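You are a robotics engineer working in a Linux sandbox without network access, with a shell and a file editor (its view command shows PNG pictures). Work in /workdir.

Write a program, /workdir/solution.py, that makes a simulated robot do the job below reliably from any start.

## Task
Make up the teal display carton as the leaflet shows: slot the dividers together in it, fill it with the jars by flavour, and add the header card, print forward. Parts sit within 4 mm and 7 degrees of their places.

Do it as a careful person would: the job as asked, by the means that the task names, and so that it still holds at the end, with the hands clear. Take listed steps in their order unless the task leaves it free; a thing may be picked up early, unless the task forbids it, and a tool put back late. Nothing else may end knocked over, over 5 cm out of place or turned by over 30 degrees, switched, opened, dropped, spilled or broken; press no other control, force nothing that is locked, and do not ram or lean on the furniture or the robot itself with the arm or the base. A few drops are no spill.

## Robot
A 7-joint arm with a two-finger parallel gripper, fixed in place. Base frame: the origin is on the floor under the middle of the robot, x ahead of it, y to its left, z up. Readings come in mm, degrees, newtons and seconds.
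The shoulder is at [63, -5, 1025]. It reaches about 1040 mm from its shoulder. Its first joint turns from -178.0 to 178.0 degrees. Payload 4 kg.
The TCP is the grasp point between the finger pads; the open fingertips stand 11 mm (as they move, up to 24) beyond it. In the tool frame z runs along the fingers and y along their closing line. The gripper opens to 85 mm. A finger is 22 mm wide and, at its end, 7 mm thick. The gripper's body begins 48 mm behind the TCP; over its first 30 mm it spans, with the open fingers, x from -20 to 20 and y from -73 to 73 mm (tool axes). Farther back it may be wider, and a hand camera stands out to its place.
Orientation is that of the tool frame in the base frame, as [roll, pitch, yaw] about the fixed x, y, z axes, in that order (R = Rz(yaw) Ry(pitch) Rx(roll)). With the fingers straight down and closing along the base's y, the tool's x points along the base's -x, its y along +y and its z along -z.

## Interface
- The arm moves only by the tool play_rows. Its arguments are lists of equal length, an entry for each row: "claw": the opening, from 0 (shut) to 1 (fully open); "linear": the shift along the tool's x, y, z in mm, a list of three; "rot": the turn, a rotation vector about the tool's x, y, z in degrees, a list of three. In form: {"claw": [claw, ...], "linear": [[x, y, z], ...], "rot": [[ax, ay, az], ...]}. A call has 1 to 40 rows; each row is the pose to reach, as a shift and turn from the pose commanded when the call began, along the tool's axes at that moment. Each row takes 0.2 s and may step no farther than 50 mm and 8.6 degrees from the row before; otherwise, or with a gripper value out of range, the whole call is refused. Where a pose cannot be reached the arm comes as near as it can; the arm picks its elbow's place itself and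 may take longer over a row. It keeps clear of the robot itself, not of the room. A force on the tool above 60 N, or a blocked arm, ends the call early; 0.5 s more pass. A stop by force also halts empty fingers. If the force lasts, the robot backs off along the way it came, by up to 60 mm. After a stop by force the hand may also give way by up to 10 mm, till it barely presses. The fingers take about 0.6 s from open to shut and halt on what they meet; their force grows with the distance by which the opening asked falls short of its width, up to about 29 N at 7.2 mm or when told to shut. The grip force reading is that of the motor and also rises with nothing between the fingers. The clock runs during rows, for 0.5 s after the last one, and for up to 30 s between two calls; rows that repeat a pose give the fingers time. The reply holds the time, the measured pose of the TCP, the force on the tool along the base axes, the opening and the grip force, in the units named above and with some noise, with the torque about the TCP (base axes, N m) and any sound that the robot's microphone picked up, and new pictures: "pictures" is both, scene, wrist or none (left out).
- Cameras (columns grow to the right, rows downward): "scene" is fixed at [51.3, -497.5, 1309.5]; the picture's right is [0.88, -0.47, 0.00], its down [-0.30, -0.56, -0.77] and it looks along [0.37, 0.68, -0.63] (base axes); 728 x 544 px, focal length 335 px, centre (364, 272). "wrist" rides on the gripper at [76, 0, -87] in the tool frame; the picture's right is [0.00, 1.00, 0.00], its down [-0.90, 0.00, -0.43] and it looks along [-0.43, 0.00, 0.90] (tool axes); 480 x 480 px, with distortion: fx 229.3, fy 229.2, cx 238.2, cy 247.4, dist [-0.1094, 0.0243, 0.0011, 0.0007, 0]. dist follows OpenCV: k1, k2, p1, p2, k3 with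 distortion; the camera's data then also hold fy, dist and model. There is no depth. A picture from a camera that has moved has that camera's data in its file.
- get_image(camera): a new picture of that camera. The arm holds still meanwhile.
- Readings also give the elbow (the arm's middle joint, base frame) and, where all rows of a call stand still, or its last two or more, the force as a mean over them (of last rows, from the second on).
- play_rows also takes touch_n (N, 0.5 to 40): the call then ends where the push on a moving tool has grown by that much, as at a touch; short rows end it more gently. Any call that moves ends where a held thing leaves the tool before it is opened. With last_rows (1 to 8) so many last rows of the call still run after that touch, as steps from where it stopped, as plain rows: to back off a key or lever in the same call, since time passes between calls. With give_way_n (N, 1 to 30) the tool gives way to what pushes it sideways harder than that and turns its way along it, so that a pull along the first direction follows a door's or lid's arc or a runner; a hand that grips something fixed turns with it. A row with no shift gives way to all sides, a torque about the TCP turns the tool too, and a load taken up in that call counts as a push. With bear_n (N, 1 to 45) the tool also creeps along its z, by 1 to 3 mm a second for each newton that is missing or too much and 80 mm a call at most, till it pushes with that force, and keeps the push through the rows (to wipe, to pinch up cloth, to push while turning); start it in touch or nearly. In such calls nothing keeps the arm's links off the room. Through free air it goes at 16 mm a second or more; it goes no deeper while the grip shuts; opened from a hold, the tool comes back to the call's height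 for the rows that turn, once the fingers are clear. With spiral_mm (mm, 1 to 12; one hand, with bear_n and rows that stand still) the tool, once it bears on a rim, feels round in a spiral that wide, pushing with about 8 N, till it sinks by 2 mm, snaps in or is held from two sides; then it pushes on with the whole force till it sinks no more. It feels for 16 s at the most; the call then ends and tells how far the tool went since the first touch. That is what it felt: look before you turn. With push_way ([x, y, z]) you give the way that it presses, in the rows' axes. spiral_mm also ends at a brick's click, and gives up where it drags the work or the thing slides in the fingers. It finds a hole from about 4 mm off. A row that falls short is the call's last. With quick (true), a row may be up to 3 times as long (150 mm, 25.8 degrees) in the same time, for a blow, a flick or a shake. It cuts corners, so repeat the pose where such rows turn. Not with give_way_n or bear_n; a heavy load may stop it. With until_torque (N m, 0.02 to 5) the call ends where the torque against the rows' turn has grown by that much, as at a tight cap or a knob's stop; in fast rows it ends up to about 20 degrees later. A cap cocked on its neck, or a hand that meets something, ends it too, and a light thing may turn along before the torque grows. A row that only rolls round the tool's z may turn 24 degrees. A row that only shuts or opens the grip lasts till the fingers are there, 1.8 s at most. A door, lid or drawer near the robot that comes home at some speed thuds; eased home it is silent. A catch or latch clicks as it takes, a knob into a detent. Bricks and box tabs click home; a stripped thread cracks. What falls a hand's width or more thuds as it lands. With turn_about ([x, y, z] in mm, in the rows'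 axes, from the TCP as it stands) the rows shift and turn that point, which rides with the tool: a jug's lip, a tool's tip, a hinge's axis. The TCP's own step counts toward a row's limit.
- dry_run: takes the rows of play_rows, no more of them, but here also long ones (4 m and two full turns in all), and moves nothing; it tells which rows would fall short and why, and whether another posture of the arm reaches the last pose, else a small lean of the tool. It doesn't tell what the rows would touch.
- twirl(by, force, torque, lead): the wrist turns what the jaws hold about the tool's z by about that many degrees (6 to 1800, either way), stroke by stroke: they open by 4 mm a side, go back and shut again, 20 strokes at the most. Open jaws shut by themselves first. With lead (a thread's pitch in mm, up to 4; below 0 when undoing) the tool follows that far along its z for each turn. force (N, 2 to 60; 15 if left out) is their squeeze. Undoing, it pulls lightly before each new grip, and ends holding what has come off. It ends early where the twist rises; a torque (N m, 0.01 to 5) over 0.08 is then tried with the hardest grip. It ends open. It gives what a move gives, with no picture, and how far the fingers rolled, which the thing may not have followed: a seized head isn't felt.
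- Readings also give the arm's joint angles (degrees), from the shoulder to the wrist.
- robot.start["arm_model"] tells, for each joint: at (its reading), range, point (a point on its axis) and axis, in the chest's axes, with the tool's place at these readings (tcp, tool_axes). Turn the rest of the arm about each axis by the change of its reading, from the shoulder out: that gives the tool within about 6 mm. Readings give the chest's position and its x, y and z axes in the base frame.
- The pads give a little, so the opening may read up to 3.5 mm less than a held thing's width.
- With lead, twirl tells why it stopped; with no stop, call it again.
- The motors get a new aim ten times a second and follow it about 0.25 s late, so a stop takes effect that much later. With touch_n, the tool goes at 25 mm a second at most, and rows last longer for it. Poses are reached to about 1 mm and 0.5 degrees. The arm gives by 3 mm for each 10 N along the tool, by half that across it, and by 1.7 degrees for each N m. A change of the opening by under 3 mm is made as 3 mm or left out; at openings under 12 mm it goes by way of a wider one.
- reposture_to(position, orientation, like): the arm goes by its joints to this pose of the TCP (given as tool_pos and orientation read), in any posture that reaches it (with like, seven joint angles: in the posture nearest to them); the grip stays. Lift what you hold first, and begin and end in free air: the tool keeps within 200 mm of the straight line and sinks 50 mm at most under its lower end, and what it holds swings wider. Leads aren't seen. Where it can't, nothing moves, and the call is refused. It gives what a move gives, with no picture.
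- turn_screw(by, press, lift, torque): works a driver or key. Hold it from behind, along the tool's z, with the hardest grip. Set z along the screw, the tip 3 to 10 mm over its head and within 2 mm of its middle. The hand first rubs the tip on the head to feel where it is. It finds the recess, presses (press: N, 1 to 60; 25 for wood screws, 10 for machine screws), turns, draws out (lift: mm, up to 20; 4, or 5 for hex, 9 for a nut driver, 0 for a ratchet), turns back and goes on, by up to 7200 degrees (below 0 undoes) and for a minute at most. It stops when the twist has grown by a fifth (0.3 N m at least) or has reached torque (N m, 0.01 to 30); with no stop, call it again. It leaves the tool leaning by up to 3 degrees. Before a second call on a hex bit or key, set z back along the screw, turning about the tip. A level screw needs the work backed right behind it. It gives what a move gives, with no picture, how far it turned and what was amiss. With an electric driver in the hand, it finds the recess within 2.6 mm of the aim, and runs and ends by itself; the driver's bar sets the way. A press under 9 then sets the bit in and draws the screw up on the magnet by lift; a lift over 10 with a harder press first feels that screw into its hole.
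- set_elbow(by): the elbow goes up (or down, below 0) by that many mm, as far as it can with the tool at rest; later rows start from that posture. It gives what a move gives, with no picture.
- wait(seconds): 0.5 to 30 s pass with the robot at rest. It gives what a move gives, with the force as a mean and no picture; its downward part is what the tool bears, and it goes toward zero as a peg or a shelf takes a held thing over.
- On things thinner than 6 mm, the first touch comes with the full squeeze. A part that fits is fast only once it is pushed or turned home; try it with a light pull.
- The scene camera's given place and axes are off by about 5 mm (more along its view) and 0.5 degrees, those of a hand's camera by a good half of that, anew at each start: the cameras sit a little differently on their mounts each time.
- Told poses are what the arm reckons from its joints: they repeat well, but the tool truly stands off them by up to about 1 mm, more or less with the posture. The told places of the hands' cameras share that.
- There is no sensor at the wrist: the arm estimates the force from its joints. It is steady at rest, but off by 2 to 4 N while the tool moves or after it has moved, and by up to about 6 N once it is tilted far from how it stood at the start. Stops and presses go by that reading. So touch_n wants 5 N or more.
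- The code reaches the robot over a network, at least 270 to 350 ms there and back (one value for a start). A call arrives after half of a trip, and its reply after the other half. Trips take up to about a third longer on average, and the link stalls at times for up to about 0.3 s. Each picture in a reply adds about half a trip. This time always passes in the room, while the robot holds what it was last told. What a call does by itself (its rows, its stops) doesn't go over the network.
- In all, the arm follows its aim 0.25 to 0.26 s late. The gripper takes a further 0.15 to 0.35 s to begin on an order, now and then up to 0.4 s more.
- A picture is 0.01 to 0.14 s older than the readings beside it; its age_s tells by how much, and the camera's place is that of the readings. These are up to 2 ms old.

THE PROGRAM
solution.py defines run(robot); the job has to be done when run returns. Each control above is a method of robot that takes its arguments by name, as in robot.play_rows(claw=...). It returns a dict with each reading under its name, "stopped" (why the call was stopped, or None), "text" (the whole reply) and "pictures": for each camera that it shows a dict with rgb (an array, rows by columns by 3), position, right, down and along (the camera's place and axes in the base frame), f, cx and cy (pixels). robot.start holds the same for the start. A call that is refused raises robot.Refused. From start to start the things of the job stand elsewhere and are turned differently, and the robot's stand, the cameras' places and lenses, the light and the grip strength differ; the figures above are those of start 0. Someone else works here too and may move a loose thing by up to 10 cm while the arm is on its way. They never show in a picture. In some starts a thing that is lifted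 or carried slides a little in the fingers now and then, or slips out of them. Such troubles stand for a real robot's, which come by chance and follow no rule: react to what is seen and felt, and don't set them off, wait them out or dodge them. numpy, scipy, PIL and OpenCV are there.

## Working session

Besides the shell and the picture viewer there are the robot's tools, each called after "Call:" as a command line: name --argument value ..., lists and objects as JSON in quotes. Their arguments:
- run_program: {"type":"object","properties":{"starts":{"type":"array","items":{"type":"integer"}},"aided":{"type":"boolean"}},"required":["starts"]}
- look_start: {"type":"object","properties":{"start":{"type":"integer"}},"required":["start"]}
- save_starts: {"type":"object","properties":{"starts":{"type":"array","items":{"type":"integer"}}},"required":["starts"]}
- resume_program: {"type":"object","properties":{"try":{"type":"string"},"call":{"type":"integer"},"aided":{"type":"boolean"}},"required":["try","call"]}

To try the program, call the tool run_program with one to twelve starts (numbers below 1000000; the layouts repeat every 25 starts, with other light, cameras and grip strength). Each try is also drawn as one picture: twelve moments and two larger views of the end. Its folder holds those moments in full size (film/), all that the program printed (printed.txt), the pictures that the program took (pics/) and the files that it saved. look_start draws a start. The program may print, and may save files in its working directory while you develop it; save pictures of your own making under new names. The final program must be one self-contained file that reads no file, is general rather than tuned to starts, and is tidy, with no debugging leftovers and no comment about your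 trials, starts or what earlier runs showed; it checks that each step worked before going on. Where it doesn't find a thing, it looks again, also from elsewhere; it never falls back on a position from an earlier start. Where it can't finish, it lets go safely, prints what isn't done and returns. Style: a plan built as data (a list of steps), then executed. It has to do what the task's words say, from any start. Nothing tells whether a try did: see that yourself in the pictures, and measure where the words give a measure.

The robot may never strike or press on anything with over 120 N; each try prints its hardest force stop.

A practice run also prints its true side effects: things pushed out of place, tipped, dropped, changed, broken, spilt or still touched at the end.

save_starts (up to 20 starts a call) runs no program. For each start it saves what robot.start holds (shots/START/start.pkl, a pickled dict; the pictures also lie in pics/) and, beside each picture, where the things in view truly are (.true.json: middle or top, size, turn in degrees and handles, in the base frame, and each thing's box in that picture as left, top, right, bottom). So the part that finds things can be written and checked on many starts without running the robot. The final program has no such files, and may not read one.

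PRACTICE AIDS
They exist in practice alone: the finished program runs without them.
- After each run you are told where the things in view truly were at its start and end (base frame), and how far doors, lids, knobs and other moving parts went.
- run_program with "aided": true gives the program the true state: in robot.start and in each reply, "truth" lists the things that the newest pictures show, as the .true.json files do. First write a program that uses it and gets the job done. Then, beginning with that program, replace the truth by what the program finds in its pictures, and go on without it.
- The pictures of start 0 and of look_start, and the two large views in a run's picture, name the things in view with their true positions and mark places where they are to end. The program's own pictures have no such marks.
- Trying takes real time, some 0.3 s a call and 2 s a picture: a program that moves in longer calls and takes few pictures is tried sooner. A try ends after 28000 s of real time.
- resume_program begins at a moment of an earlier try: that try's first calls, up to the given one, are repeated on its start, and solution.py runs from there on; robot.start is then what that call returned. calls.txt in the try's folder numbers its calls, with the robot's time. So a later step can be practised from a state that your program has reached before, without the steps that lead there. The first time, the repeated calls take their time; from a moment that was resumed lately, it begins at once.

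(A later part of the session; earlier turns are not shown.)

View /workdir/dev/m2.png

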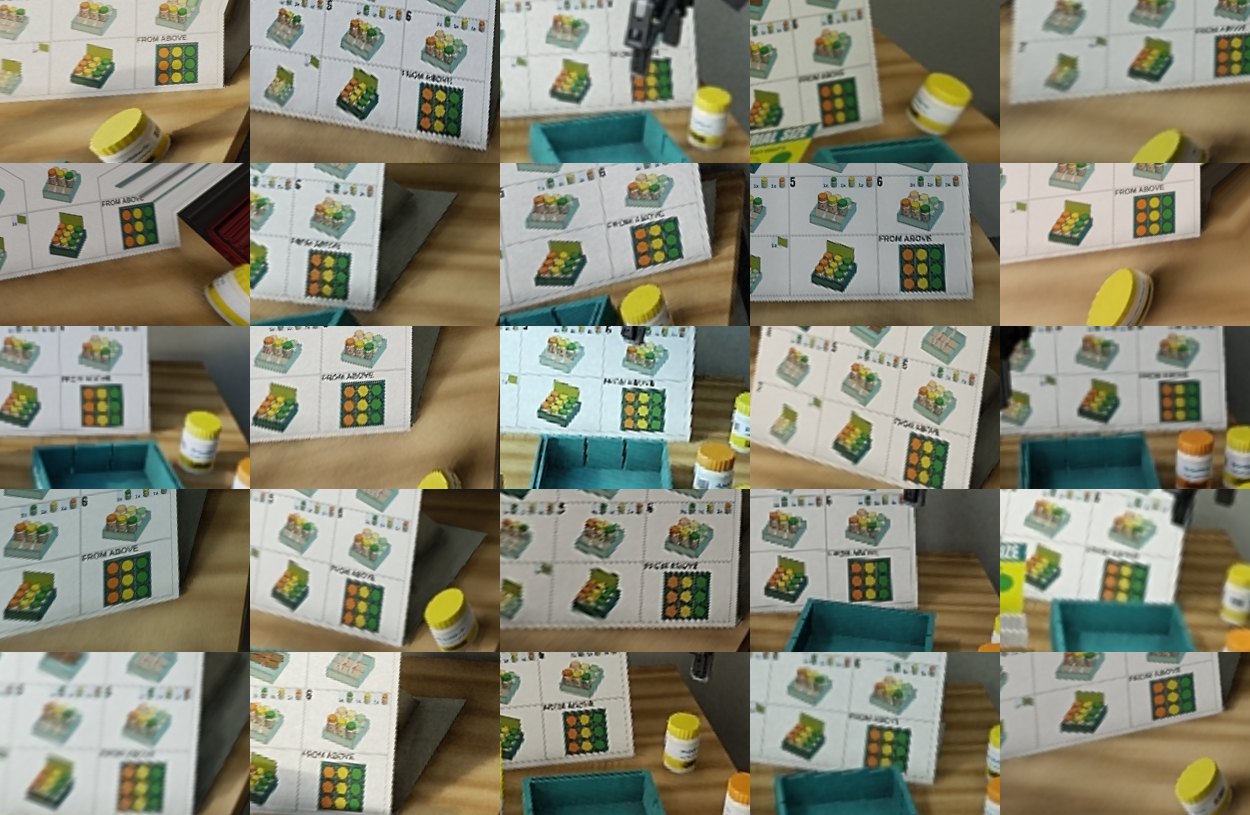

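```bash
cd /workdir && ls -la . src dev runs && cat src/a_geometry.py src/b_things.py
```

```text
.:
total 40
drwxr-xr-x  8 agent agent 4096 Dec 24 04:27 .
drwxr-xr-x 22 root  root  4096 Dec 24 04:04 ..
drwxr-xr-x  2 agent agent 4096 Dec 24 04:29 dev
drwxr-xr-x  2 agent agent 4096 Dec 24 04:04 pics
drwxr-xr-x  9 agent agent 4096 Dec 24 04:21 runs
drwxr-xr-x 27 agent agent 4096 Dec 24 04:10 shots
-rw-r--r--  1 agent agent 4530 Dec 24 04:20 solution.py
drwxr-xr-x  2 agent agent 4096 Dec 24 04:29 src
drwxr-xr-x  3 agent agent 4096 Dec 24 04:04 start0

dev:
total 17064
drwxr-xr-x 2 agent agent    4096 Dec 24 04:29 .
drwxr-xr-x 8 agent agent    4096 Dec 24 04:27 ..
-rw-r--r-- 1 agent agent    2896 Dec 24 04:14 base.py
-rw-r--r-- 1 agent agent     686 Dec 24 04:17 g1.py
-rw-r--r-- 1 agent agent    3501 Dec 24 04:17 g2.py
-rw-r--r-- 1 agent agent    1117 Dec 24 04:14 k1.py
-rw-r--r-- 1 agent agent     533 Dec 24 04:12 leafs.py
-rw-r--r-- 1 agent agent     674 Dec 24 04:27 lib.py
-rw-r--r-- 1 agent agent  618682 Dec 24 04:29 m.png
-rw-r--r-- 1 agent agent 1633725 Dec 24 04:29 m2.png
-rw-r--r-- 1 agent agent     850 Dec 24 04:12 mont.py
-rw-r--r-- 1 agent agent 3683578 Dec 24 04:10 ov0.png
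-rw-r--r-- 1 agent agent 3670112 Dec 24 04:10 ov1.png
-rw-r--r-- 1 agent agent 3591291 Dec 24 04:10 ov2.png
-rw-r--r-- 1 agent agent 3618667 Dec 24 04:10 ov3.png
-rw-r--r-- 1 agent agent  588801 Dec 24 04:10 ov4.png
-rw-r--r-- 1 agent agent    1018 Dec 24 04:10 overview.py
-rw-r--r-- 1 agent agent    1494 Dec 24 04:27 t1.py
-rw-r--r-- 1 agent agent    1629 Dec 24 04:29 t2.py
-rw-r--r-- 1 agent agent    1228 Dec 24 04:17 v.py

runs:
total 36
drwxr-xr-x 9 agent agent 4096 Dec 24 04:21 .
drwxr-xr-x 8 agent agent 4096 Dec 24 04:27 ..
drwxr-xr-x 3 agent agent 4096 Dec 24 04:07 002_start1
drwxr-xr-x 4 agent agent 4096 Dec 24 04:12 004_start22
drwxr-xr-x 4 agent agent 4096 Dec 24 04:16 005_start15
drwxr-xr-x 4 agent agent 4096 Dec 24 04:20 006_start12
drwxr-xr-x 4 agent agent 4096 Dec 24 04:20 006_start5
drwxr-xr-x 4 agent agent 4096 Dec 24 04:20 006_start8
drwxr-xr-x 4 agent agent 4096 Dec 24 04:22 007_start15

src:
total 44
drwxr-xr-x 2 agent agent  4096 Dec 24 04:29 .
drwxr-xr-x 8 agent agent  4096 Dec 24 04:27 ..
-rw-r--r-- 1 agent agent  3106 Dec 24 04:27 a_geometry.py
-rw-r--r-- 1 agent agent   983 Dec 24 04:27 b_things.py
-rw-r--r-- 1 agent agent 19871 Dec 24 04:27 c_vision.py
-rw-r--r-- 1 agent agent  7915 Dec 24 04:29 d_arm.py
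"""Makes up the drink mix display: dividers, jars by flavour, header card.

Lengths are in mm and angles in degrees.  A pose is a 4 x 4 matrix.  The frame of
a thing has its origin in the middle of its foot, x to its right, y to its back.
"""
import itertools
from dataclasses import dataclass

import cv2
import numpy as np
from scipy.ndimage import gaussian_filter1d, maximum_filter
from scipy.optimize import least_squares
from scipy.spatial.transform import Rotation


# ----------------------------------------------------------------- geometry

X, Y, Z = np.eye(3)


def wrap(angle):
    return (angle + 180.0) % 360.0 - 180.0


def unit(v):
    return v / np.maximum(np.linalg.norm(v, axis=-1, keepdims=True), 1e-9)


def heading(angle):
    a = np.radians(angle)
    return np.stack([np.cos(a), np.sin(a), np.zeros_like(a)], -1)


def bearing(v):
    return float(np.degrees(np.arctan2(v[1], v[0])))


def pose(place=(0, 0, 0), yaw=0.0, tilt=0.0, lean=0.0):
    """A frame turned about z, then leant about its x, then with its x tilted up."""
    (ca, ct, cl), (sa, st, sl) = (f(np.radians([yaw, tilt, lean])) for f in (np.cos, np.sin))
    frame = np.eye(4)
    frame[:3, :3] = (np.array([[ca, -sa, 0], [sa, ca, 0], [0, 0, 1]])
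                     @ np.array([[1, 0, 0], [0, cl, -sl], [0, sl, cl]])
                     @ np.array([[ct, 0, -st], [0, 1, 0], [st, 0, ct]]))
    frame[:3, 3] = place
    return frame


def angles(frame):
    """The yaw, tilt and lean of a frame."""
    yaw, lean, dip = Rotation.from_matrix(frame[:3, :3]).as_euler("ZXY", degrees=True)
    return np.array([yaw, -dip, lean])


def origin(frame):
    return frame[:3, 3]


def yaw_of(frame):
    return bearing(frame[:3, 0])


def inverse(frame):
    return np.linalg.inv(frame)


def apply(frame, points):
    return np.asarray(points, float) @ frame[:3, :3].T + origin(frame)


def raised(frame, height):
    return pose(Z * height) @ frame


def turn_of(frame):
    return Rotation.from_matrix(frame[:3, :3]).as_rotvec(degrees=True)


def twist(shift, turn):
    frame = pose(shift)
    frame[:3, :3] = Rotation.from_rotvec(turn, degrees=True).as_matrix()
    return frame


def gap(a, b):
    """The distance and the angle between two poses."""
    step = inverse(a) @ b
    return np.linalg.norm(origin(step)), np.linalg.norm(turn_of(step))


@dataclass(eq=False)
class Solid:
    """A box standing on its frame's origin, with its upright edges rounded."""
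    frame: np.ndarray
    size: tuple
    rounding: float = 0.0

    def distance(self, points):
        half = np.array(self.size) / 2
        local = np.abs((points - origin(self.frame)) @ self.frame[:3, :3] - Z * half[2]) - half
        x, y, z = local[..., 0] + self.rounding, local[..., 1] + self.rounding, local[..., 2]
        side = np.hypot(np.maximum(x, 0), np.maximum(y, 0)) + np.minimum(np.maximum(x, y), 0) - self.rounding
        return np.hypot(np.maximum(side, 0), np.maximum(z, 0)) + np.minimum(np.maximum(side, z), 0)


def clearance(points, solids):
    return min((solid.distance(points).min() for solid in solids), default=np.inf)


# --------------------------------------------------------- things and plan

TABLE = 740.0                   # nominal height of the table top
CARTON = (186.0, 184.0, 54.0)
CARTON_FLOOR = 4.0
CELL = 57.0                     # pitch of the cells
GRID_Y = -4.0                   # middle of the cells in the carton
INSIDE = 84.0                   # half the width of the carton's inside
HEADER_Y = 86.0                 # the slot in the back wall
SLOT = 4.0                      # width of grooves and slots
BLOCK = (100.0, 200.0, 22.0)    # the slotted block that holds the cards
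BLOCK_PITCH, BLOCK_FLOOR = 41.0, 6.0
JAR = (50.0, 50.0, 84.0)
CARDS = {"brown": (178.0, 3.0, 50.0), "white": (166.0, 3.0, 50.0), "header": (160.0, 3.0, 150.0)}
KIT = ("brown", "brown", "white", "white", "header")    # in the block, front to back
LID_HUES = {"orange": (8, 42), "lemon": (42, 80), "guava": (80, 165)}


def block_slot(index):
    return pose((0, (index - 2) * BLOCK_PITCH, BLOCK_FLOOR))
```

```bash
cd /workdir && cat src/c_vision.py
```

```text
# ------------------------------------------------------------------- vision

class View:
    """A picture with its camera.  The opening is given for the hand's camera only."""

    def __init__(self, picture, opening=None, correction=np.eye(4)):
        self.rgb = np.asarray(picture["rgb"], np.float32)
        self.focal = np.array([picture["f"], picture.get("fy", picture["f"])])
        self.centre = np.array([picture["cx"], picture["cy"]])
        self.distortion = np.array(picture.get("dist", np.zeros(5)), float)
        self.told = pose(picture["position"])
        axes = np.column_stack([picture["right"], picture["down"], picture["along"]])
        self.told[:3, :3] = Rotation.from_matrix(axes).as_matrix()
        self.frame = self.told @ correction
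        self.opening = opening

    @property
    def eye(self):
        return origin(self.frame)

    def project(self, points):
        local = (points - self.eye) @ self.frame[:3, :3]
        x, y = (np.clip(local[..., k] / np.maximum(local[..., 2], 1e-3), -4, 4) for k in (0, 1))
        k1, k2, p1, p2, k3 = self.distortion
        r = x * x + y * y
        gain = 1 + r * (k1 + r * (k2 + r * k3))
        bent = [x * gain + 2 * p1 * x * y + p2 * (r + 2 * x * x), y * gain + 2 * p2 * x * y + p1 * (r + 2 * y * y)]
        return np.stack(bent, -1) * self.focal + self.centre

    def shows(self, pixels):
        """Which pixels are in the picture and clear of the gripper."""
        rows, columns = self.rgb.shape[:2]
        inside = ((pixels > 5) & (pixels < (columns - 6, rows - 6))).all(-1)
        if self.opening is None:
            return inside
        x, y = np.moveaxis((pixels - self.centre) / self.focal, -1, 0)
        off_finger = np.maximum(np.abs(np.abs(x) - (self.opening / 2 + 4) / 122) - 0.11, 0)
        return inside & (y < np.minimum(0.06 + 1.5 * off_finger, 0.2 + 0.3 * off_finger))

    def colours(self, pixels):
        flat = pixels.reshape(len(pixels), -1, 2).astype(np.float32)
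        found = cv2.remap(self.rgb, flat, None, cv2.INTER_LINEAR, borderMode=cv2.BORDER_REPLICATE)
        return found.reshape(pixels.shape[:-1] + (3,))

    def measure(self, points, quality):
        """A quality of the colour seen at each point; NaN where it is out of sight."""
        pixels = self.project(points)
        return np.where(self.shows(pixels), quality(self.colours(pixels)), np.nan)

    def hidden(self, points, solids, margin=0.0):
        rays = points[:, None] + unit(self.eye - points)[:, None] * np.arange(3, 200, 2.5)[:, None]
        covered = np.zeros(len(points), bool)
        for solid in solids:
            covered |= solid.distance(rays).min(1) < margin
        return covered


def ramp(value, low, high):
    return np.clip((value - low) / (high - low), 0, 1)


def hsv(rgb):
    flat = cv2.cvtColor(np.asarray(rgb, np.float32).reshape(-1, 1, 3) / 255, cv2.COLOR_RGB2HSV)
    return np.moveaxis(flat.reshape(np.shape(rgb)), -1, 0)


def teal(rgb):
    hue, saturation, value = hsv(rgb)
    return ramp(np.abs(hue - 180), 30, 20) * ramp(saturation, 0.2, 0.4) * ramp(value, 0.03, 0.08)


def yellow(rgb):
    hue, saturation, value = hsv(rgb)
    return ramp(np.abs(hue - 64), 20, 13) * ramp(saturation, 0.35, 0.55) * ramp(value, 0.1, 0.2)


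def white(rgb):
    _, saturation, value = hsv(rgb)
    return ramp(saturation, 0.3, 0.15) * ramp(value, 0.2, 0.4)


def mean_seen(values, missing=0.0):
    """The mean over the first axis that leaves out NaN."""
    count = np.isfinite(values).sum(0)
    return np.where(count > 0, np.nansum(values, 0) / np.maximum(count, 1), missing)


class Chart:
    """A square grid over the table, on which patterns are searched for."""

    def __init__(self, middle, span, step):
        ticks = np.arange(-span, span + step, step)
        self.step = step
        self.points = np.stack(np.meshgrid(middle[0] + ticks, middle[1] + ticks, [0.0], indexing="ij"), -1)[:, :, 0]

    def layer(self, views, quality, height):
        return np.array([view.measure(self.points + Z * height, quality) for view in views], np.float32)

    def shifted(self, layer, offset):
        shift = np.float32([[1, 0, -offset[1] / self.step], [0, 1, -offset[0] / self.step]])
        return cv2.warpAffine(layer, shift, layer.shape[::-1])

    def search(self, probes, yaws):
        """The best score, place and yaw for probes given as (layer, points, weight)."""
        best = (-np.inf, None, None)
        probes = [(np.float32(layer * weight / len(points)), points) for layer, points, weight in probes]
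        for yaw in yaws:
            right, back = heading(yaw), heading(yaw + 90)
            score = sum(self.shifted(layer, x * right + y * back) for layer, points in probes for x, y in points)
            if score.max() > best[0]:
                best = (score.max(), self.points[np.unravel_index(score.argmax(), score.shape)], yaw)
        return best


# How red, green and blue change when an edge is crossed in its outward direction.
DARKER, LIGHTER = (-0.33, -0.33, -0.33), (0.33, 0.33, 0.33)
OFF_TEAL, OFF_WHITE, OFF_YELLOW = (0.8, -0.2, -0.2), (0.8, 0.0, -0.8), (0.0, -0.3, 0.8)


def edge(start, end, outward, change, count):
    """Samples of a straight edge, as rows of point, half stretch, outward direction and change of colour."""
    start, run = np.array(start, float), np.subtract(end, start)
    points = start + (np.arange(count)[:, None] + 0.5) / count * run
    stretch = unit(run) * min(3.0, 0.4 * np.linalg.norm(run) / count)
    return np.hstack([points, np.tile(np.concatenate([stretch, outward, change]), (count, 1))])


def peak(slope, offsets, reach):
    """Where each row of slopes peaks within reach, and how high."""
    rows = np.arange(len(slope))
    top = np.where(np.abs(offsets) <= reach, slope, -np.inf).argmax(1)
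    before, at, after = (slope[rows, top + k] for k in (-1, 0, 1))
    shift = np.clip(0.5 * (before - after) / np.minimum(before - 2 * at + after, -1e-6), -1, 1)
    return offsets[top] + shift * (offsets[1] - offsets[0]), np.where((at >= before) & (at >= after), at, 0)


class Trace:
    """The places where a view shows the sampled edges of a thing, within reach pixels of where they should be."""

    def __init__(self, view, frame, edges, reach):
        points = apply(frame, edges[:, :3])
        pixels = view.project(points)
        along = view.project(points + edges[:, 3:6] @ frame[:3, :3].T) - pixels
        outward = view.project(points + edges[:, 6:9] @ frame[:3, :3].T) - pixels
        normals = unit(along[:, ::-1] * (1, -1))
        normals *= np.sign((normals * outward).sum(1, keepdims=True))
        offsets = np.arange(-reach - 2, reach + 2.1, 0.25)
        grid = (pixels[:, None, None] + offsets[:, None, None] * normals[:, None, None]
                + np.linspace(-1, 1, 5)[:, None] * along[:, None, None])
        profiles = (view.colours(grid).mean(2) * edges[:, None, 9:]).sum(-1)
        found, strength = peak(4 * gaussian_filter1d(profiles, 2.0, order=1), offsets, reach)
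        shown = view.shows(pixels)
        good = shown & (strength > 4)
        self.view, self.expected = view, shown.sum()
        self.points, self.normals = edges[good, :3], normals[good]
        self.pixels = (pixels + found[:, None] * normals)[good]

    def misses(self, frame):
        return ((self.view.project(apply(frame, self.points)) - self.pixels) * self.normals).sum(1)


def fit_edges(sights, place, spread, reaches):
    """Fits parameters, which start at zero, so that edges lie where the views show them.

    A sight is a view with edge samples; place(parameters) gives a frame for each.
    Returns the parameters and, for each sight, how many samples agree and how many should.
    """
    values = np.zeros(len(spread))
    for reach in reaches:
        traces = [Trace(view, frame, edges, reach) for (view, edges), frame in zip(sights, place(values))]

        def misses(trial):
            found = np.concatenate([trace.misses(frame) for trace, frame in zip(traces, place(trial))])
            soft = reach / 5
            return np.concatenate([np.sign(found) * soft * np.sqrt(np.log1p((found / soft) ** 2)), trial / spread])

        values = least_squares(misses, values, x_scale=spread, max_nfev=25).x
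    agreed = [(np.abs(trace.misses(frame)) < 0.9).sum() for trace, frame in zip(traces, place(values))]
    return values, np.array(agreed), np.array([trace.expected for trace in traces])


def in_sight(view, frame, edges, solids, margin=0.0):
    """The edge samples that no solid hides; the first is kept so that there always is one."""
    keep = ~view.hidden(apply(frame, edges[:, :3]), solids, margin)
    keep[0] = True
    return edges[keep]


def spot_carton(view):
    """Roughly where a view shows a teal patch of the carton's size within the arm's reach."""
    chart = Chart((0, 0), 1150, 10)
    patch = mean_seen(chart.layer([view], teal, TABLE + CARTON[2] / 2))
    distance = np.linalg.norm(chart.points, axis=-1)
    inside = list(itertools.product((-60, -30, 0, 30, 60), repeat=2))
    around = 190 * heading(np.arange(0, 360, 20))[:, :2]
    score, place, _ = chart.search([(patch * (distance > 200) * (distance < 1000), inside, 1), (patch, around, -1)], [0])
    return place if score > 0.3 else None


def search_carton(view, near, table):
    """The carton's frame, up to quarter turns, from its outline."""
    chart = Chart(near, 270, 3)
    rim, foot = (chart.layer([view], teal, height)[0] for height in (table + CARTON[2], table))

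    def square(half):
        return [p for s in (-half, half) for t in np.linspace(-85, 85, 7) for p in ((s, t), (t, s))]

    probes = [(np.nan_to_num(rim - 0.4), square(89), 1), (np.nan_to_num(0.4 - np.fmin(rim, foot)), square(97), 1)]
    score, place, yaw = chart.search(probes, np.arange(0, 90, 2))
    return pose(place + Z * table, yaw) if score > 0.3 else None


def carton_edges(eye, empty):
    """The edges of the carton's rim, for an eye given in the carton's frame."""
    (wide, deep), top = np.array(CARTON[:2]) / 2, CARTON[2]
    found = []
    for s in (-1, 1):
        found.append(edge((s * wide, 4 - deep, top), (s * wide, deep - 4, top), s * X,
                          OFF_TEAL if s * eye[0] < wide else DARKER, 24))
        found.append(edge((4 - wide, s * deep, top), (wide - 4, s * deep, top), s * Y,
                          OFF_TEAL if s * eye[1] < deep else DARKER, 24))
        slot = HEADER_Y + s * SLOT / 2
        found.append(edge((-76, slot, top), (76, slot, top), -s * Y, DARKER, 12))
        for k in (-1, 0, 1):
            x, y = k * CELL, GRID_Y + k * CELL
            found.append(edge((s * INSIDE, y - 22, top), (s * INSIDE, y + 22, top), -s * X, DARKER, 3))
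            found.append(edge((x - 22, GRID_Y + s * INSIDE, top), (x + 22, GRID_Y + s * INSIDE, top), -s * Y, DARKER, 3))
        for row, side in itertools.product((-1, 1) if empty else (), (-1, 1)):
            y = GRID_Y + (row * CELL + side * SLOT) / 2
            found.append(edge((s * (INSIDE + 1.5), y, top), (s * (INSIDE + 5), y, top), -side * Y, DARKER, 2))
    return np.vstack(found)


def carton_sight(view, carton, solids, empty):
    edges = carton_edges(apply(inverse(carton), view.eye), empty)
    return view, in_sight(view, carton, edges, solids, 1.5)


def fit_carton(view, carton, solids=(), empty=False, rise=0.5):
    """The carton's frame refined in one view, and the share of its edges that agree."""
    def place(v):
        return [carton @ pose(v[:3], v[3])]

    values, agreed, expected = fit_edges([carton_sight(view, carton, solids, empty)], place,
                                         np.array([10, 10, rise, 5]), (8, 4, 2))
    return place(values)[0], agreed[0] / max(expected[0], 40)


def face_carton(views, carton, solids=()):
    """The quarter turn of a frame that puts the header's slot at the back, and by how much it stands out."""
    scores = []
    for quarter in range(4):
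        frame, dips = carton @ pose(yaw=90 * quarter), []
        lines = apply(frame, [[(x, y, CARTON[2]) for y in np.arange(80, 92.1, 0.5)] for x in np.arange(-72, 73, 6)])
        for view in views:
            light = view.measure(lines, lambda rgb: rgb[..., 1] + 5)
            light = light[np.isfinite(light).all(1) & ~view.hidden(lines[:, 4], solids)]
            walls = np.minimum(light[:, :9].max(1), light[:, 16:22].max(1))
            dips.extend(1 - light[:, 9:16].min(1) / walls)
        scores.append(np.median(dips) if len(dips) > 5 else 0.0)
    return carton @ pose(yaw=90 * int(np.argmax(scores))), np.diff(np.sort(scores))[-1]


def calibrate(views, carton, solids):
    """How the hand's camera truly sits on its mount, and the carton's frame, from views of the empty carton."""
    def place(v):
        for view in views:
            view.frame = view.told @ twist(v[4:7], v[7:])
        return [carton @ pose(v[:3], v[3])] * len(views)

    sights = [carton_sight(view, carton, solids, True) for view in views]
    values, agreed, expected = fit_edges(sights, place, np.array([10, 10, 5, 5, 4, 4, 6, 0.5, 0.5, 0.5]), (9, 5, 3, 2))
    return twist(values[4:7], values[7:]), place(values)[0], agreed / np.maximum(expected, 40)


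def search_block(views, near, span, table):
    """Roughly the frame of the full block, from the header's print and the white strips."""
    chart = Chart(near, span, 5)

    def common(quality, height):
        layers = chart.layer(views, quality, table + height)
        return mean_seen(layers) ** 2 * ramp(np.isfinite(layers).sum(0), 0, min(len(views), 2))

    def line(index, back=0.0):
        return [(x, (index - 2) * BLOCK_PITCH + back) for x in (-70, -45, -15, 15, 45, 70)]

    def ends(*indices):
        return [(x, (index - 2) * BLOCK_PITCH) for index in indices for x in (-95, 95)]

    field, band, strips = common(yellow, 108), common(teal, 126), common(white, 52)
    probes = [(field, line(4, -4), 1.5), (field, ends(4), -0.5), (band, line(4, -5), 1.0), (band, ends(4), -0.5),
              (strips, line(2) + line(3), 1.0), (strips, ends(2, 3), -0.5), (strips, line(0) + line(1), -0.5)]
    score, place, yaw = chart.search(probes, np.arange(0, 360, 3))
    return pose(place + Z * table, yaw) if score > 1.0 else None


def card_edges(kind, eye):
    """The top and the ends of an upright card, for an eye given in the card's frame."""
    length, thick, top = CARDS[kind]
    front = np.sign(eye[1]) or 1.0
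    found = []
    for s in (-1, 1):
        if s == front or kind != "brown":
            found.append(edge((6 - length / 2, s * thick / 2, top), (length / 2 - 6, s * thick / 2, top),
                              s * Y, DARKER, 14))
        x, y = s * length / 2, thick / 2 * (front if s * eye[0] < length / 2 else -front)
        if abs(eye[1]) < 0.12 * (eye[2] - top):
            continue
        if kind == "header":
            found.append(edge((x, y, 20), (x, y, 105), s * X, OFF_YELLOW, 8))
            found.append(edge((x, y, 115), (x, y, top - 5), s * X, OFF_TEAL, 4))
        else:
            found.append(edge((x, y, 15), (x, y, top - 5), s * X, OFF_WHITE if kind == "white" else LIGHTER, 5))
    return np.vstack(found)


def fit_block(views, block, cards, solids, reaches=(5, 3, 2)):
    """The block's frame, the frames of its cards and the share of each card's edges that agree.

    The cards are given as (kind, frame in the block); each may slide along its slot and lean in it.
    """
    def frames(v):
        base = block @ pose((v[0], v[1], 0), v[2])
        return [base @ seat @ pose((slide, 0, 8), lean=lean) @ pose((0, 0, -8))
                for (_, seat), (slide, lean) in zip(cards, v[3:].reshape(-1, 2))]

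    bodies = [Solid(block @ seat, CARDS[kind]) for kind, seat in cards]
    sights = [(view, in_sight(view, body.frame, card_edges(kind, apply(inverse(body.frame), view.eye)),
                              [other for other in bodies if other is not body] + list(solids), 1.0))
              for view in views for (kind, _), body in zip(cards, bodies)]
    spread = np.array([10, 10, 5] + [v for kind, _ in cards for v in (0.7, 2.0 if kind == "header" else 0.4)])
    values, agreed, expected = fit_edges(sights, lambda v: frames(v) * len(views), spread, reaches)
    agreed, expected = (count.reshape(len(views), -1).sum(0) for count in (agreed, expected))
    seats = [seat @ pose((slide, 0, 0)) for (_, seat), slide in zip(cards, values[3::2])]
    return block @ pose((values[0], values[1], 0), values[2]), seats, agreed / np.maximum(expected, 8)


def flavour_of(colour):
    hue, saturation, value = hsv(colour)
    names = [name for name, (low, high) in LID_HUES.items() if low <= hue < high]
    return names[0] if names and saturation > 0.12 and value > 0.2 else None


def search_lids(views, near, span, height):
    """Round, evenly coloured lids at a height, as (score, place, flavour), the clearest first."""
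    chart = Chart(near, span, 2)
    spokes = heading(np.arange(0, 360, 11.25))
    disc = cv2.getStructuringElement(cv2.MORPH_ELLIPSE, (19, 19)).astype(np.float32)
    disc /= disc.sum()
    scores, colours = [], []
    for view in views:
        pixels = view.project(chart.points + Z * height)
        flat = cv2.GaussianBlur(view.colours(pixels), (0, 0), 0.7)
        dx, dy = np.gradient(flat, axis=(0, 1))
        steep = np.sqrt((dx * dx + dy * dy).sum(-1))
        ring = 0
        for spoke in spokes[:len(spokes) // 2]:
            across = ((dx * spoke[0] + dy * spoke[1]) ** 2).sum(-1) / (steep ** 2 + 25)
            ring = ring + sum(chart.shifted(np.float32(across), s * spoke * (JAR[0] / 2 - 0.4)) for s in (-1, 1))
        rough = cv2.filter2D(np.float32(steep ** 2 / (steep ** 2 + 50)), -1, disc)
        whole = cv2.blur(np.float32(view.shows(pixels)), (25, 25)) > 0.85
        scores.append(np.where(whole, ring / len(spokes) - rough, np.nan))
        colours.append(np.where(whole[..., None], cv2.filter2D(flat, -1, disc), np.nan))
    slack = [np.where(np.isfinite(one), maximum_filter(np.nan_to_num(one), 3), np.nan) for one in scores]
    score, colour = mean_seen(np.array(slack)) + 0.05 * mean_seen(np.array(scores)), mean_seen(np.array(colours))
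    peaks = np.argwhere((score == maximum_filter(score, 31)) & (score > 0.3))
    lids = [(score[i, j], chart.points[i, j] + Z * height, flavour_of(colour[i, j])) for i, j in peaks]
    return sorted((lid for lid in lids if lid[2]), key=lambda lid: -lid[0])


def fit_lid(view, middle, rise=0.3):
    """The middle of a lid's top refined in one view, and the share of its rim that agrees."""
    spokes = heading(np.arange(0, 360, 6.0))
    rim = spokes * (JAR[0] / 2 - 0.4)
    spread, shift = np.array([10, 10, rise]), np.zeros(3)
    for reach in (7, 4, 2.5):
        pixels = view.project(middle + shift + rim)
        normals = unit((np.roll(pixels, 1, 0) - np.roll(pixels, -1, 0))[:, ::-1] * (1, -1))
        normals *= np.sign((normals * (pixels - pixels.mean(0))).sum(1, keepdims=True))
        offsets = np.arange(-reach - 3, reach + 2.1, 0.25)
        grid = (pixels[:, None, None] + offsets[:, None, None] * normals[:, None, None]
                + np.linspace(-1.5, 1.5, 4)[:, None] * (normals[:, ::-1] * (1, -1))[:, None, None])
        profiles = view.colours(grid).mean(2)
        unlike = np.linalg.norm(profiles - profiles[:, :6].mean(1, keepdims=True), axis=-1)
        found, strength = peak(4 * gaussian_filter1d(70 * np.tanh(unlike / 70), 2.0, order=1), offsets, reach)
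        shown = view.shows(pixels)
        good, seen = shown & (strength > 5), pixels + found[:, None] * normals

        def misses(trial):
            return np.concatenate([((view.project(middle + trial + rim) - seen) * normals).sum(1)[good], trial / spread])

        shift = least_squares(misses, shift, loss="soft_l1", f_scale=0.5).x
    return middle + shift, (np.abs(misses(shift)[:-3]) < 1.3).sum() / max(shown.sum(), 25)
```

```bash
cd /workdir && cat src/d_arm.py; cat dev/lib.py dev/t1.py; cat solution.py
```

```text
# ---------------------------------------------------------------------- arm

# The hand's frame is the tool's turned over: x to the camera's side, z to the wrist.
TURN_OVER = np.diag([1.0, -1.0, -1.0, 1.0])
FULL_OPEN = 85.0


class Setback(Exception):
    """A step did not work; it may be tried again."""


def fingertip(opening):
    """How far the fingertips stand beyond the TCP."""
    return np.sqrt(57.15 ** 2 - (opening / 2 - 5) ** 2) - 32.7


def strokes(corners, spacing):
    """Points along the lines from corner to corner."""
    corners = np.asarray(corners, float)
    return np.vstack([np.linspace(a, b, 2 + int(np.linalg.norm(b - a) / spacing)) for a, b in zip(corners, corners[1:])])


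def box_points(low, high, spacing):
    corners = list(itertools.product(*zip(low, high)))
    return np.vstack([strokes(pair, spacing) for pair in itertools.combinations(corners, 2)
                      if np.count_nonzero(np.subtract(*pair)) == 1])


def hand_points(opening):
    """The outline of the fingers, their linkage, the camera and the wrist in the hand's frame."""
    half, tip = opening / 2, fingertip(opening)
    swing = np.radians(33.6) - np.arcsin((half - 5) / 57.15)
    knuckle = (13.5, 38.6 + 31.8 * np.cos(swing), 83.6 - 31.8 * np.sin(swing))
    finger = strokes([(0, half, -tip), (11, half, -tip), (11, half + 7.5, -tip), (0, half + 7.5, -tip),
                      (11, half + 7.5, -tip), (11, half + 8, 32 - tip), (13.5, half + 13, 37 - tip),
                      (13.5, half + 24.5, 45 - tip), knuckle, (13.5, knuckle[1], 100)], 3)
    parts = [finger * (sx, sy, 1) for sx in (-1, 1) for sy in (-1, 1)]
    parts += [box_points(low, high, 6) for low, high in (((58, -22, 78), (104, 22, 122)), ((30, -48, 130), (85, 48, 165)),
                                                         ((-65, -18, 72), (-35, 18, 130)))]
    parts += [heading(np.arange(0, 360, 10)) * radius + Z * z
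              for z, radius in ((68, 36), (85, 39), (105, 39), (135, 47), (170, 47), (220, 47))]
    return np.vstack(parts)


class Arm:
    """Moves the hand to poses in the base frame and keeps the latest readings."""

    def __init__(self, robot):
        self.robot = robot
        model = robot.start["arm_model"]
        joints = np.array(model["point"] + [model["tcp"]], float)
        self.shoulder = np.array(robot.start["chest position"]) + (*joints[0, :2], joints[1, 2])
        self.upper, self.fore, self.neck = (np.linalg.norm(joints[k + 2] - joints[k]) for k in (1, 3, 5))
        self.correction = np.eye(4)
        self.take(robot.start)
        self.aim, self.claw = self.hand, min(self.opening, FULL_OPEN)

    def take(self, reply):
        self.reply, self.opening = reply, reply["opening"]
        self.hand = pose(reply["tool_pos"])
        self.hand[:3, :3] = Rotation.from_euler("xyz", reply["orientation"], degrees=True).as_matrix()
        self.hand = self.hand @ TURN_OVER
        if "wrist" in reply.get("pictures", {}):
            self.view = View(reply["pictures"]["wrist"], self.opening, self.correction)

    def azimuth(self, place):
        return bearing(place - self.shoulder)

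    def wrist(self, hand):
        """The wrist's middle, from the shoulder."""
        return apply(hand, Z * self.neck) - self.shoulder

    def spare_reach(self, hand):
        return self.upper + self.fore - 11 - np.linalg.norm(self.wrist(hand))

    def strain(self, hand):
        """How awkward a pose is with the elbow up; infinite where it is out of reach."""
        spare, wrist = self.spare_reach(hand), self.wrist(hand)
        span = np.linalg.norm(wrist)
        if spare < 0 or span < 255:
            return np.inf
        out = wrist / span
        along = (span ** 2 + self.upper ** 2 - self.fore ** 2) / (2 * span)
        elbow = out * along + unit(Z - out * out[2]) * np.sqrt(self.upper ** 2 - along ** 2)
        forearm = unit(wrist - elbow) @ hand[:3, :3]
        bend, roll = np.degrees(np.arccos(-forearm[2])), abs(bearing(forearm))
        if bend > 114 or roll > 162:
            return np.inf
        return max(0, 30 - spare) / 10 + max(0, 30 - bend) / 4 + max(0, bend - 100) / 7 + (roll / 110) ** 4

    def within_reach(self, hand):
        """The pose, drawn toward the robot as far as is needed to reach it."""
        while self.spare_reach(hand) < 0 and np.linalg.norm(self.wrist(hand)[:2]) > 300:
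            hand = pose(-2 * unit(self.wrist(hand) * (1, 1, 0))) @ hand
        return hand

    def line(self, start, end, step=40.0, turn=7.5):
        """Poses from start to end, turning the way that keeps the last joint off its stop."""
        ends = []
        for hand in (start, end):
            yaw, tilt, lean = angles(hand)
            outward = self.azimuth(origin(hand))
            ends.append(np.array([*origin(hand), outward + wrap(yaw - outward), tilt, lean]))
        change = ends[1] - ends[0]
        count = int(np.ceil(max(np.linalg.norm(change[:3]) / step, np.linalg.norm(change[3:]) / turn) - 1e-6))
        return [pose(v[:3], *v[3:]) for v in np.linspace(*ends, count + 1)[1:]]

    def play(self, poses, look=False, **options):
        """Goes through the poses, one a row.  Tells whether it got to the last."""
        poses = list(poses) or [self.aim]
        poses += poses[-1:] * (2 if look else 0)
        for first in range(0, len(poses), 40):
            rows = poses[first:first + 40]
            steps = [TURN_OVER @ inverse(self.aim) @ hand @ TURN_OVER for hand in rows]
            if look and first + 40 >= len(poses):
                options["pictures"] = "wrist"
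            self.take(self.robot.play_rows(claw=[self.claw / FULL_OPEN] * len(rows),
                                           linear=[origin(step).tolist() for step in steps],
                                           rot=[turn_of(step).tolist() for step in steps], **options))
            miss = inverse(rows[-1]) @ self.hand
            dbg('   miss', origin(miss), turn_of(miss))  #dbg
            if self.reply["stopped"] or np.linalg.norm(origin(miss)) > 4 or np.linalg.norm(turn_of(miss)) > 2:
                self.aim = self.hand
                return False
            self.aim = rows[-1] @ twist(0.2 * origin(miss), 0.2 * turn_of(miss))
        return True

    def move(self, goal, step=40.0, turn=7.5, **options):
        return self.play(self.line(self.aim, goal, step, turn), **options)

    def feel(self, goal, force=8.0, **options):
        """A slow move that ends at a touch."""
        return self.move(goal, step=4.0, turn=2.0, touch_n=force, **options)

    def grip(self, opening, look=False):
        self.claw = opening
        self.play([self.aim] * 2, look)

    def look(self):
        self.view = View(self.robot.get_image(camera="wrist")["pictures"]["wrist"], self.opening, self.correction)
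        return self.view

    def raise_elbow(self):
        """Brings the elbow back up where it has swung far to one side."""
        out, elbow = unit(self.wrist(self.hand)), np.array(self.reply["elbow"]) - self.shoulder
        swung, up = elbow - out * (elbow @ out), unit(Z - out * out[2])
        if unit(swung) @ up < 0.8 and abs(self.reply["joint angles"][6]) < 110:
            self.take(self.robot.set_elbow(by=float(np.linalg.norm(swung) * up[2] - swung[2])))

    def face(self, azimuth):
        """Takes the ready posture: elbow up, hand high and the last joint in mid range."""
        ready = pose(self.shoulder + heading(azimuth) * 400 + Z * 65, azimuth)
        turned = Rotation.from_matrix((ready @ TURN_OVER)[:3, :3]).as_euler("xyz", degrees=True)
        try:
            self.take(self.robot.reposture_to(position=origin(ready).tolist(), orientation=turned.tolist(),
                                              like=[azimuth, 15, 0, 80, 0, 85, 0]))
            self.aim = ready if gap(ready, self.hand)[0] < 2 else self.hand
        except self.robot.Refused:
            self.move(ready)


import glob,pickle,json,time,sys
for f in sorted(glob.glob('/workdir/src/[a-y]_*.py')): exec(compile(open(f).read(),f,'exec'))
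np.set_printoptions(suppress=True,precision=2,linewidth=220)
def truth(s):
    t=json.load(open(f'/workdir/shots/{s%25}/pics/000_scene.true.json'))['things']
    carton=pose(t[0]['centre'][:2]+[740],t[0]['yaw']); block=pose(t[2]['centre'][:2]+[740],t[2]['yaw'])
    return carton,block,[(x['name'].split()[0],np.array(x['centre'][:2]+[824.])) for x in t if 'jar' in x['name']]
def diff(a,b):
    d=inverse(a)@b; return np.r_[origin(d),yaw_of(d)]
def pk(f):
    d=pickle.load(open(f,'rb')); return View(d['pictures']['wrist'],d['last']['opening'])
from lib import *
o=[]
for s in range(25):
    d=pickle.load(open(f'../shots/{s}/start.pkl','rb'))
    p=spot_carton(View(d['pictures']['scene'])); o.append(None if p is None else round(np.linalg.norm((p-origin(truth(s)[0]))[:2])))
print(o)
for s in (5,8,12):
    R=f'../runs/006_start{s}/'; C,B,J=truth(s); t=time.time()
    ov=[pk(R+f'over{k}.pkl') for k in range(3)]; cv=[pk(R+f'cart{k}.pkl') for k in range(5)]
    c=search_carton(ov[1],origin(C)+[30,20,0],740); print(s,'coarse',diff(C,c))
    c,q=fit_carton(ov[1],c,rise=5); print(diff(C,c),q)
    c,m=face_carton(ov[1:2],c); print(diff(C,c),m,time.time()-t)
    b=search_block(ov,origin(c),500,740); print('block uncal',diff(B,b),time.time()-t)
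    corr,c,q=calibrate(ov+cv,c,[]); print('cal',origin(corr),turn_of(corr),diff(C,c),q,time.time()-t, face_carton(cv,c)[1])
    print(np.array([np.r_[diff(c,fit_carton(v,c)[0])] for v in cv]).T)
    b=search_block(ov,origin(c),500,740); print('block',diff(B,b),time.time()-t)
    cards=[(k,block_slot(i)) for i,k in enumerate(KIT)]
    b,seats,q=fit_block(ov,b,cards,[]); print(diff(B,b),np.array([x[0,3] for x in seats]),q,time.time()-t)
    for k in range(4):
        v=pk(R+f'rack{k}.pkl'); v.frame=v.told@corr
        b2,seats,q=fit_block([v],b,cards,[]); print('  ',diff(B,b2),np.array([x[0,3] for x in seats]),q)
    for sc,p,f in search_lids(ov,origin(c),560,824):
        n,tp=min(J,key=lambda j:np.linalg.norm(j[1]-p)); print(f'  {sc:.2f}',f,n,p-tp,end=';')
    print(time.time()-t)
import numpy as np, cv2, pickle
from scipy.spatial.transform import Rotation as Rot
np.set_printoptions(suppress=True,precision=2,linewidth=250)
Z=np.array([0,0,1.])
def unit(v):
    v=np.asarray(v,float); return v/np.linalg.norm(v)
def heading(a):
    a=np.radians(a); return np.array([np.cos(a),np.sin(a),0.])
def wrap(a): return (a+180)%360-180
def axes(a,tilt=0.,lean=0.):
    """tool x (the camera's side) toward heading a; tilt>0 moves the wrist away from the camera's side"""
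    return Rot.from_euler('ZXY',[a,lean,-tilt],degrees=True).as_matrix()@np.diag([1.,-1,-1])
def angles(R):
    a,l,t=Rot.from_matrix(R@np.diag([1.,-1,-1])).as_euler('ZXY',degrees=True); return np.array([a,-t,l])
CAM=np.array([76.4,0,-86.8])
class Arm:
    def __init__(s,robot):
        s.r=robot; s.take(robot.start); s.claw=min(1,s.last['opening']/85); s.az=0
    def take(s,l):
        s.last=l
        s.p=np.array(l['tool_pos'],float); s.R=Rot.from_euler('xyz',l['orientation'],degrees=True).as_matrix()
    def show(s,p,R):
        l=s.last
        print('t',l['time'],'goal',p.round(1),'err',(s.p-p).round(1),Rot.from_matrix(s.R@R.T).as_rotvec(degrees=True).round(2),'F',l['wrist_force'],'T',l['ft_torque'],'op',l['opening'],l['gripper_force'],'q',np.round(l['joint angles']).astype(int),l['stopped'] or '',l.get('sound',''))
    def home(s,az):
        s.az=az
        p=np.array([60,0,1090.])+heading(az)*400; R=axes(az)
        s.take(s.r.reposture_to(position=p.tolist(),orientation=Rot.from_matrix(R).as_euler('xyz',degrees=True).tolist(),like=[az,15,0,80,0,85,0])); s.show(p,R)
    def move(s,p=None,ang=None,claw=None,step=40,turn=8,hold=0,**kw):
        p=s.p if p is None else np.asarray(p,float)
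        a0=angles(s.R); a0[0]=s.az+wrap(a0[0]-s.az)
        a1=a0.copy() if ang is None else np.array((list(ang)+[0,0])[:3],float); a1[0]=s.az+wrap(a1[0]-s.az)
        if claw is not None: s.claw=claw
        n=max(1,int(np.ceil(max(np.linalg.norm(p-s.p)/step,np.linalg.norm(a1-a0)/turn))))
        poses=[(s.p+(p-s.p)*k/n,axes(*(a0+(a1-a0)*k/n))) for k in range(1,n+1)]; poses+=poses[-1:]*hold
        while poses:
            ch,poses=poses[:40],poses[40:]
            s.take(s.r.play_rows(claw=[s.claw]*len(ch),linear=[(s.R.T@(q-s.p)).tolist() for q,_ in ch],rot=[Rot.from_matrix(s.R.T@Q).as_rotvec(degrees=True).tolist() for _,Q in ch],**kw))
            if s.last['stopped']: break
        s.show(p,axes(*a1))
        return s.last
    def view(s,target,a,tilt,dist,lean=0):
        R=axes(a,tilt,lean)
        along=R@np.array([-0.431,0,0.902])
        return np.asarray(target)-along*dist-R@CAM,(a,tilt,lean)
    def shot(s,name,cam='wrist'):
        r=s.r.get_image(camera=cam); r['pose']=(s.p,s.R); r['last']={k:v for k,v in s.last.items() if k!='pictures'}
        pickle.dump(r,open(name+'.pkl','wb'))
        cv2.imwrite(name+'.png',r['pictures'][cam]['rgb'][:,:,::-1])
        return r
import sys
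def run(robot):
    sys.stdout=open('log.txt','w',buffering=1)
    A=Arm(robot)
    A.home(-15)
    A.move([560,-150,950],(40,10),claw=0.2)
    def rest(n,tag):
        o=[]
        for k in range(n):
            A.take(robot.wait(seconds=0.5)); o.append(np.r_[A.last['time'],R0.T@(A.p-p0),Rot.from_matrix(R0.T@A.R).as_rotvec(degrees=True),A.last['wrist_force']])
        print(tag); print(np.array(o))
    p0,R0=A.p,A.R
    rest(6,'after big')
    for k in range(4):
        w=robot.get_image(camera='wrist')['pictures']['wrist']; print(w['position'],w['right']*100,w['along']*100)
    p0,R0=A.p,A.R
    def rel(rows,rot=(0,0,0),**kw):
        n=len(rows)
        A.take(robot.play_rows(claw=[A.claw]*n,linear=[list(map(float,r)) for r in rows],rot=[list(rot)]*n,**kw))
        print('rel',rows[-1],n,rot,np.r_[A.last['time'],R0.T@(A.p-p0),Rot.from_matrix(R0.T@A.R).as_rotvec(degrees=True),A.last['wrist_force']],A.last['stopped'])
    rel([[0,40,0],[0,80,0],[0,120,0]]); rest(3,'')
    rel([[0,-40,0],[0,-80,0],[0,-120,0]]); rest(3,'')
    rel([[0,.3,0]]); rest(2,'')
    rel([[0,.3,0]]); rest(2,'')
    rel([[0,-.6,0]]); rest(2,'')
    rel([[0,0,0]],(0,0,.3)); rest(2,'')
    rel([[0,0,2],[0,0,4],[0,0,6]]); rest(2,'')
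    A.take(robot.set_elbow(by=300)); print(A.last['text']); rest(2,'elbow')
    print(robot.dry_run(claw=[0.2],linear=[[600,0,0]],rot=[[0,0,0]]))
    A.move([563,-170,800],(40,0),claw=0,hold=3); rest(1,'')
    p0,R0=A.p,A.R; print(p0)
    rel([[0,0,k] for k in range(2,50,2)],touch_n=5); print(A.last['text']); rest(3,'touch')
    for k in range(5): rel([[0,0,-1]]*3)
    rel([[0,0,-20]]); rest(2,'')
```

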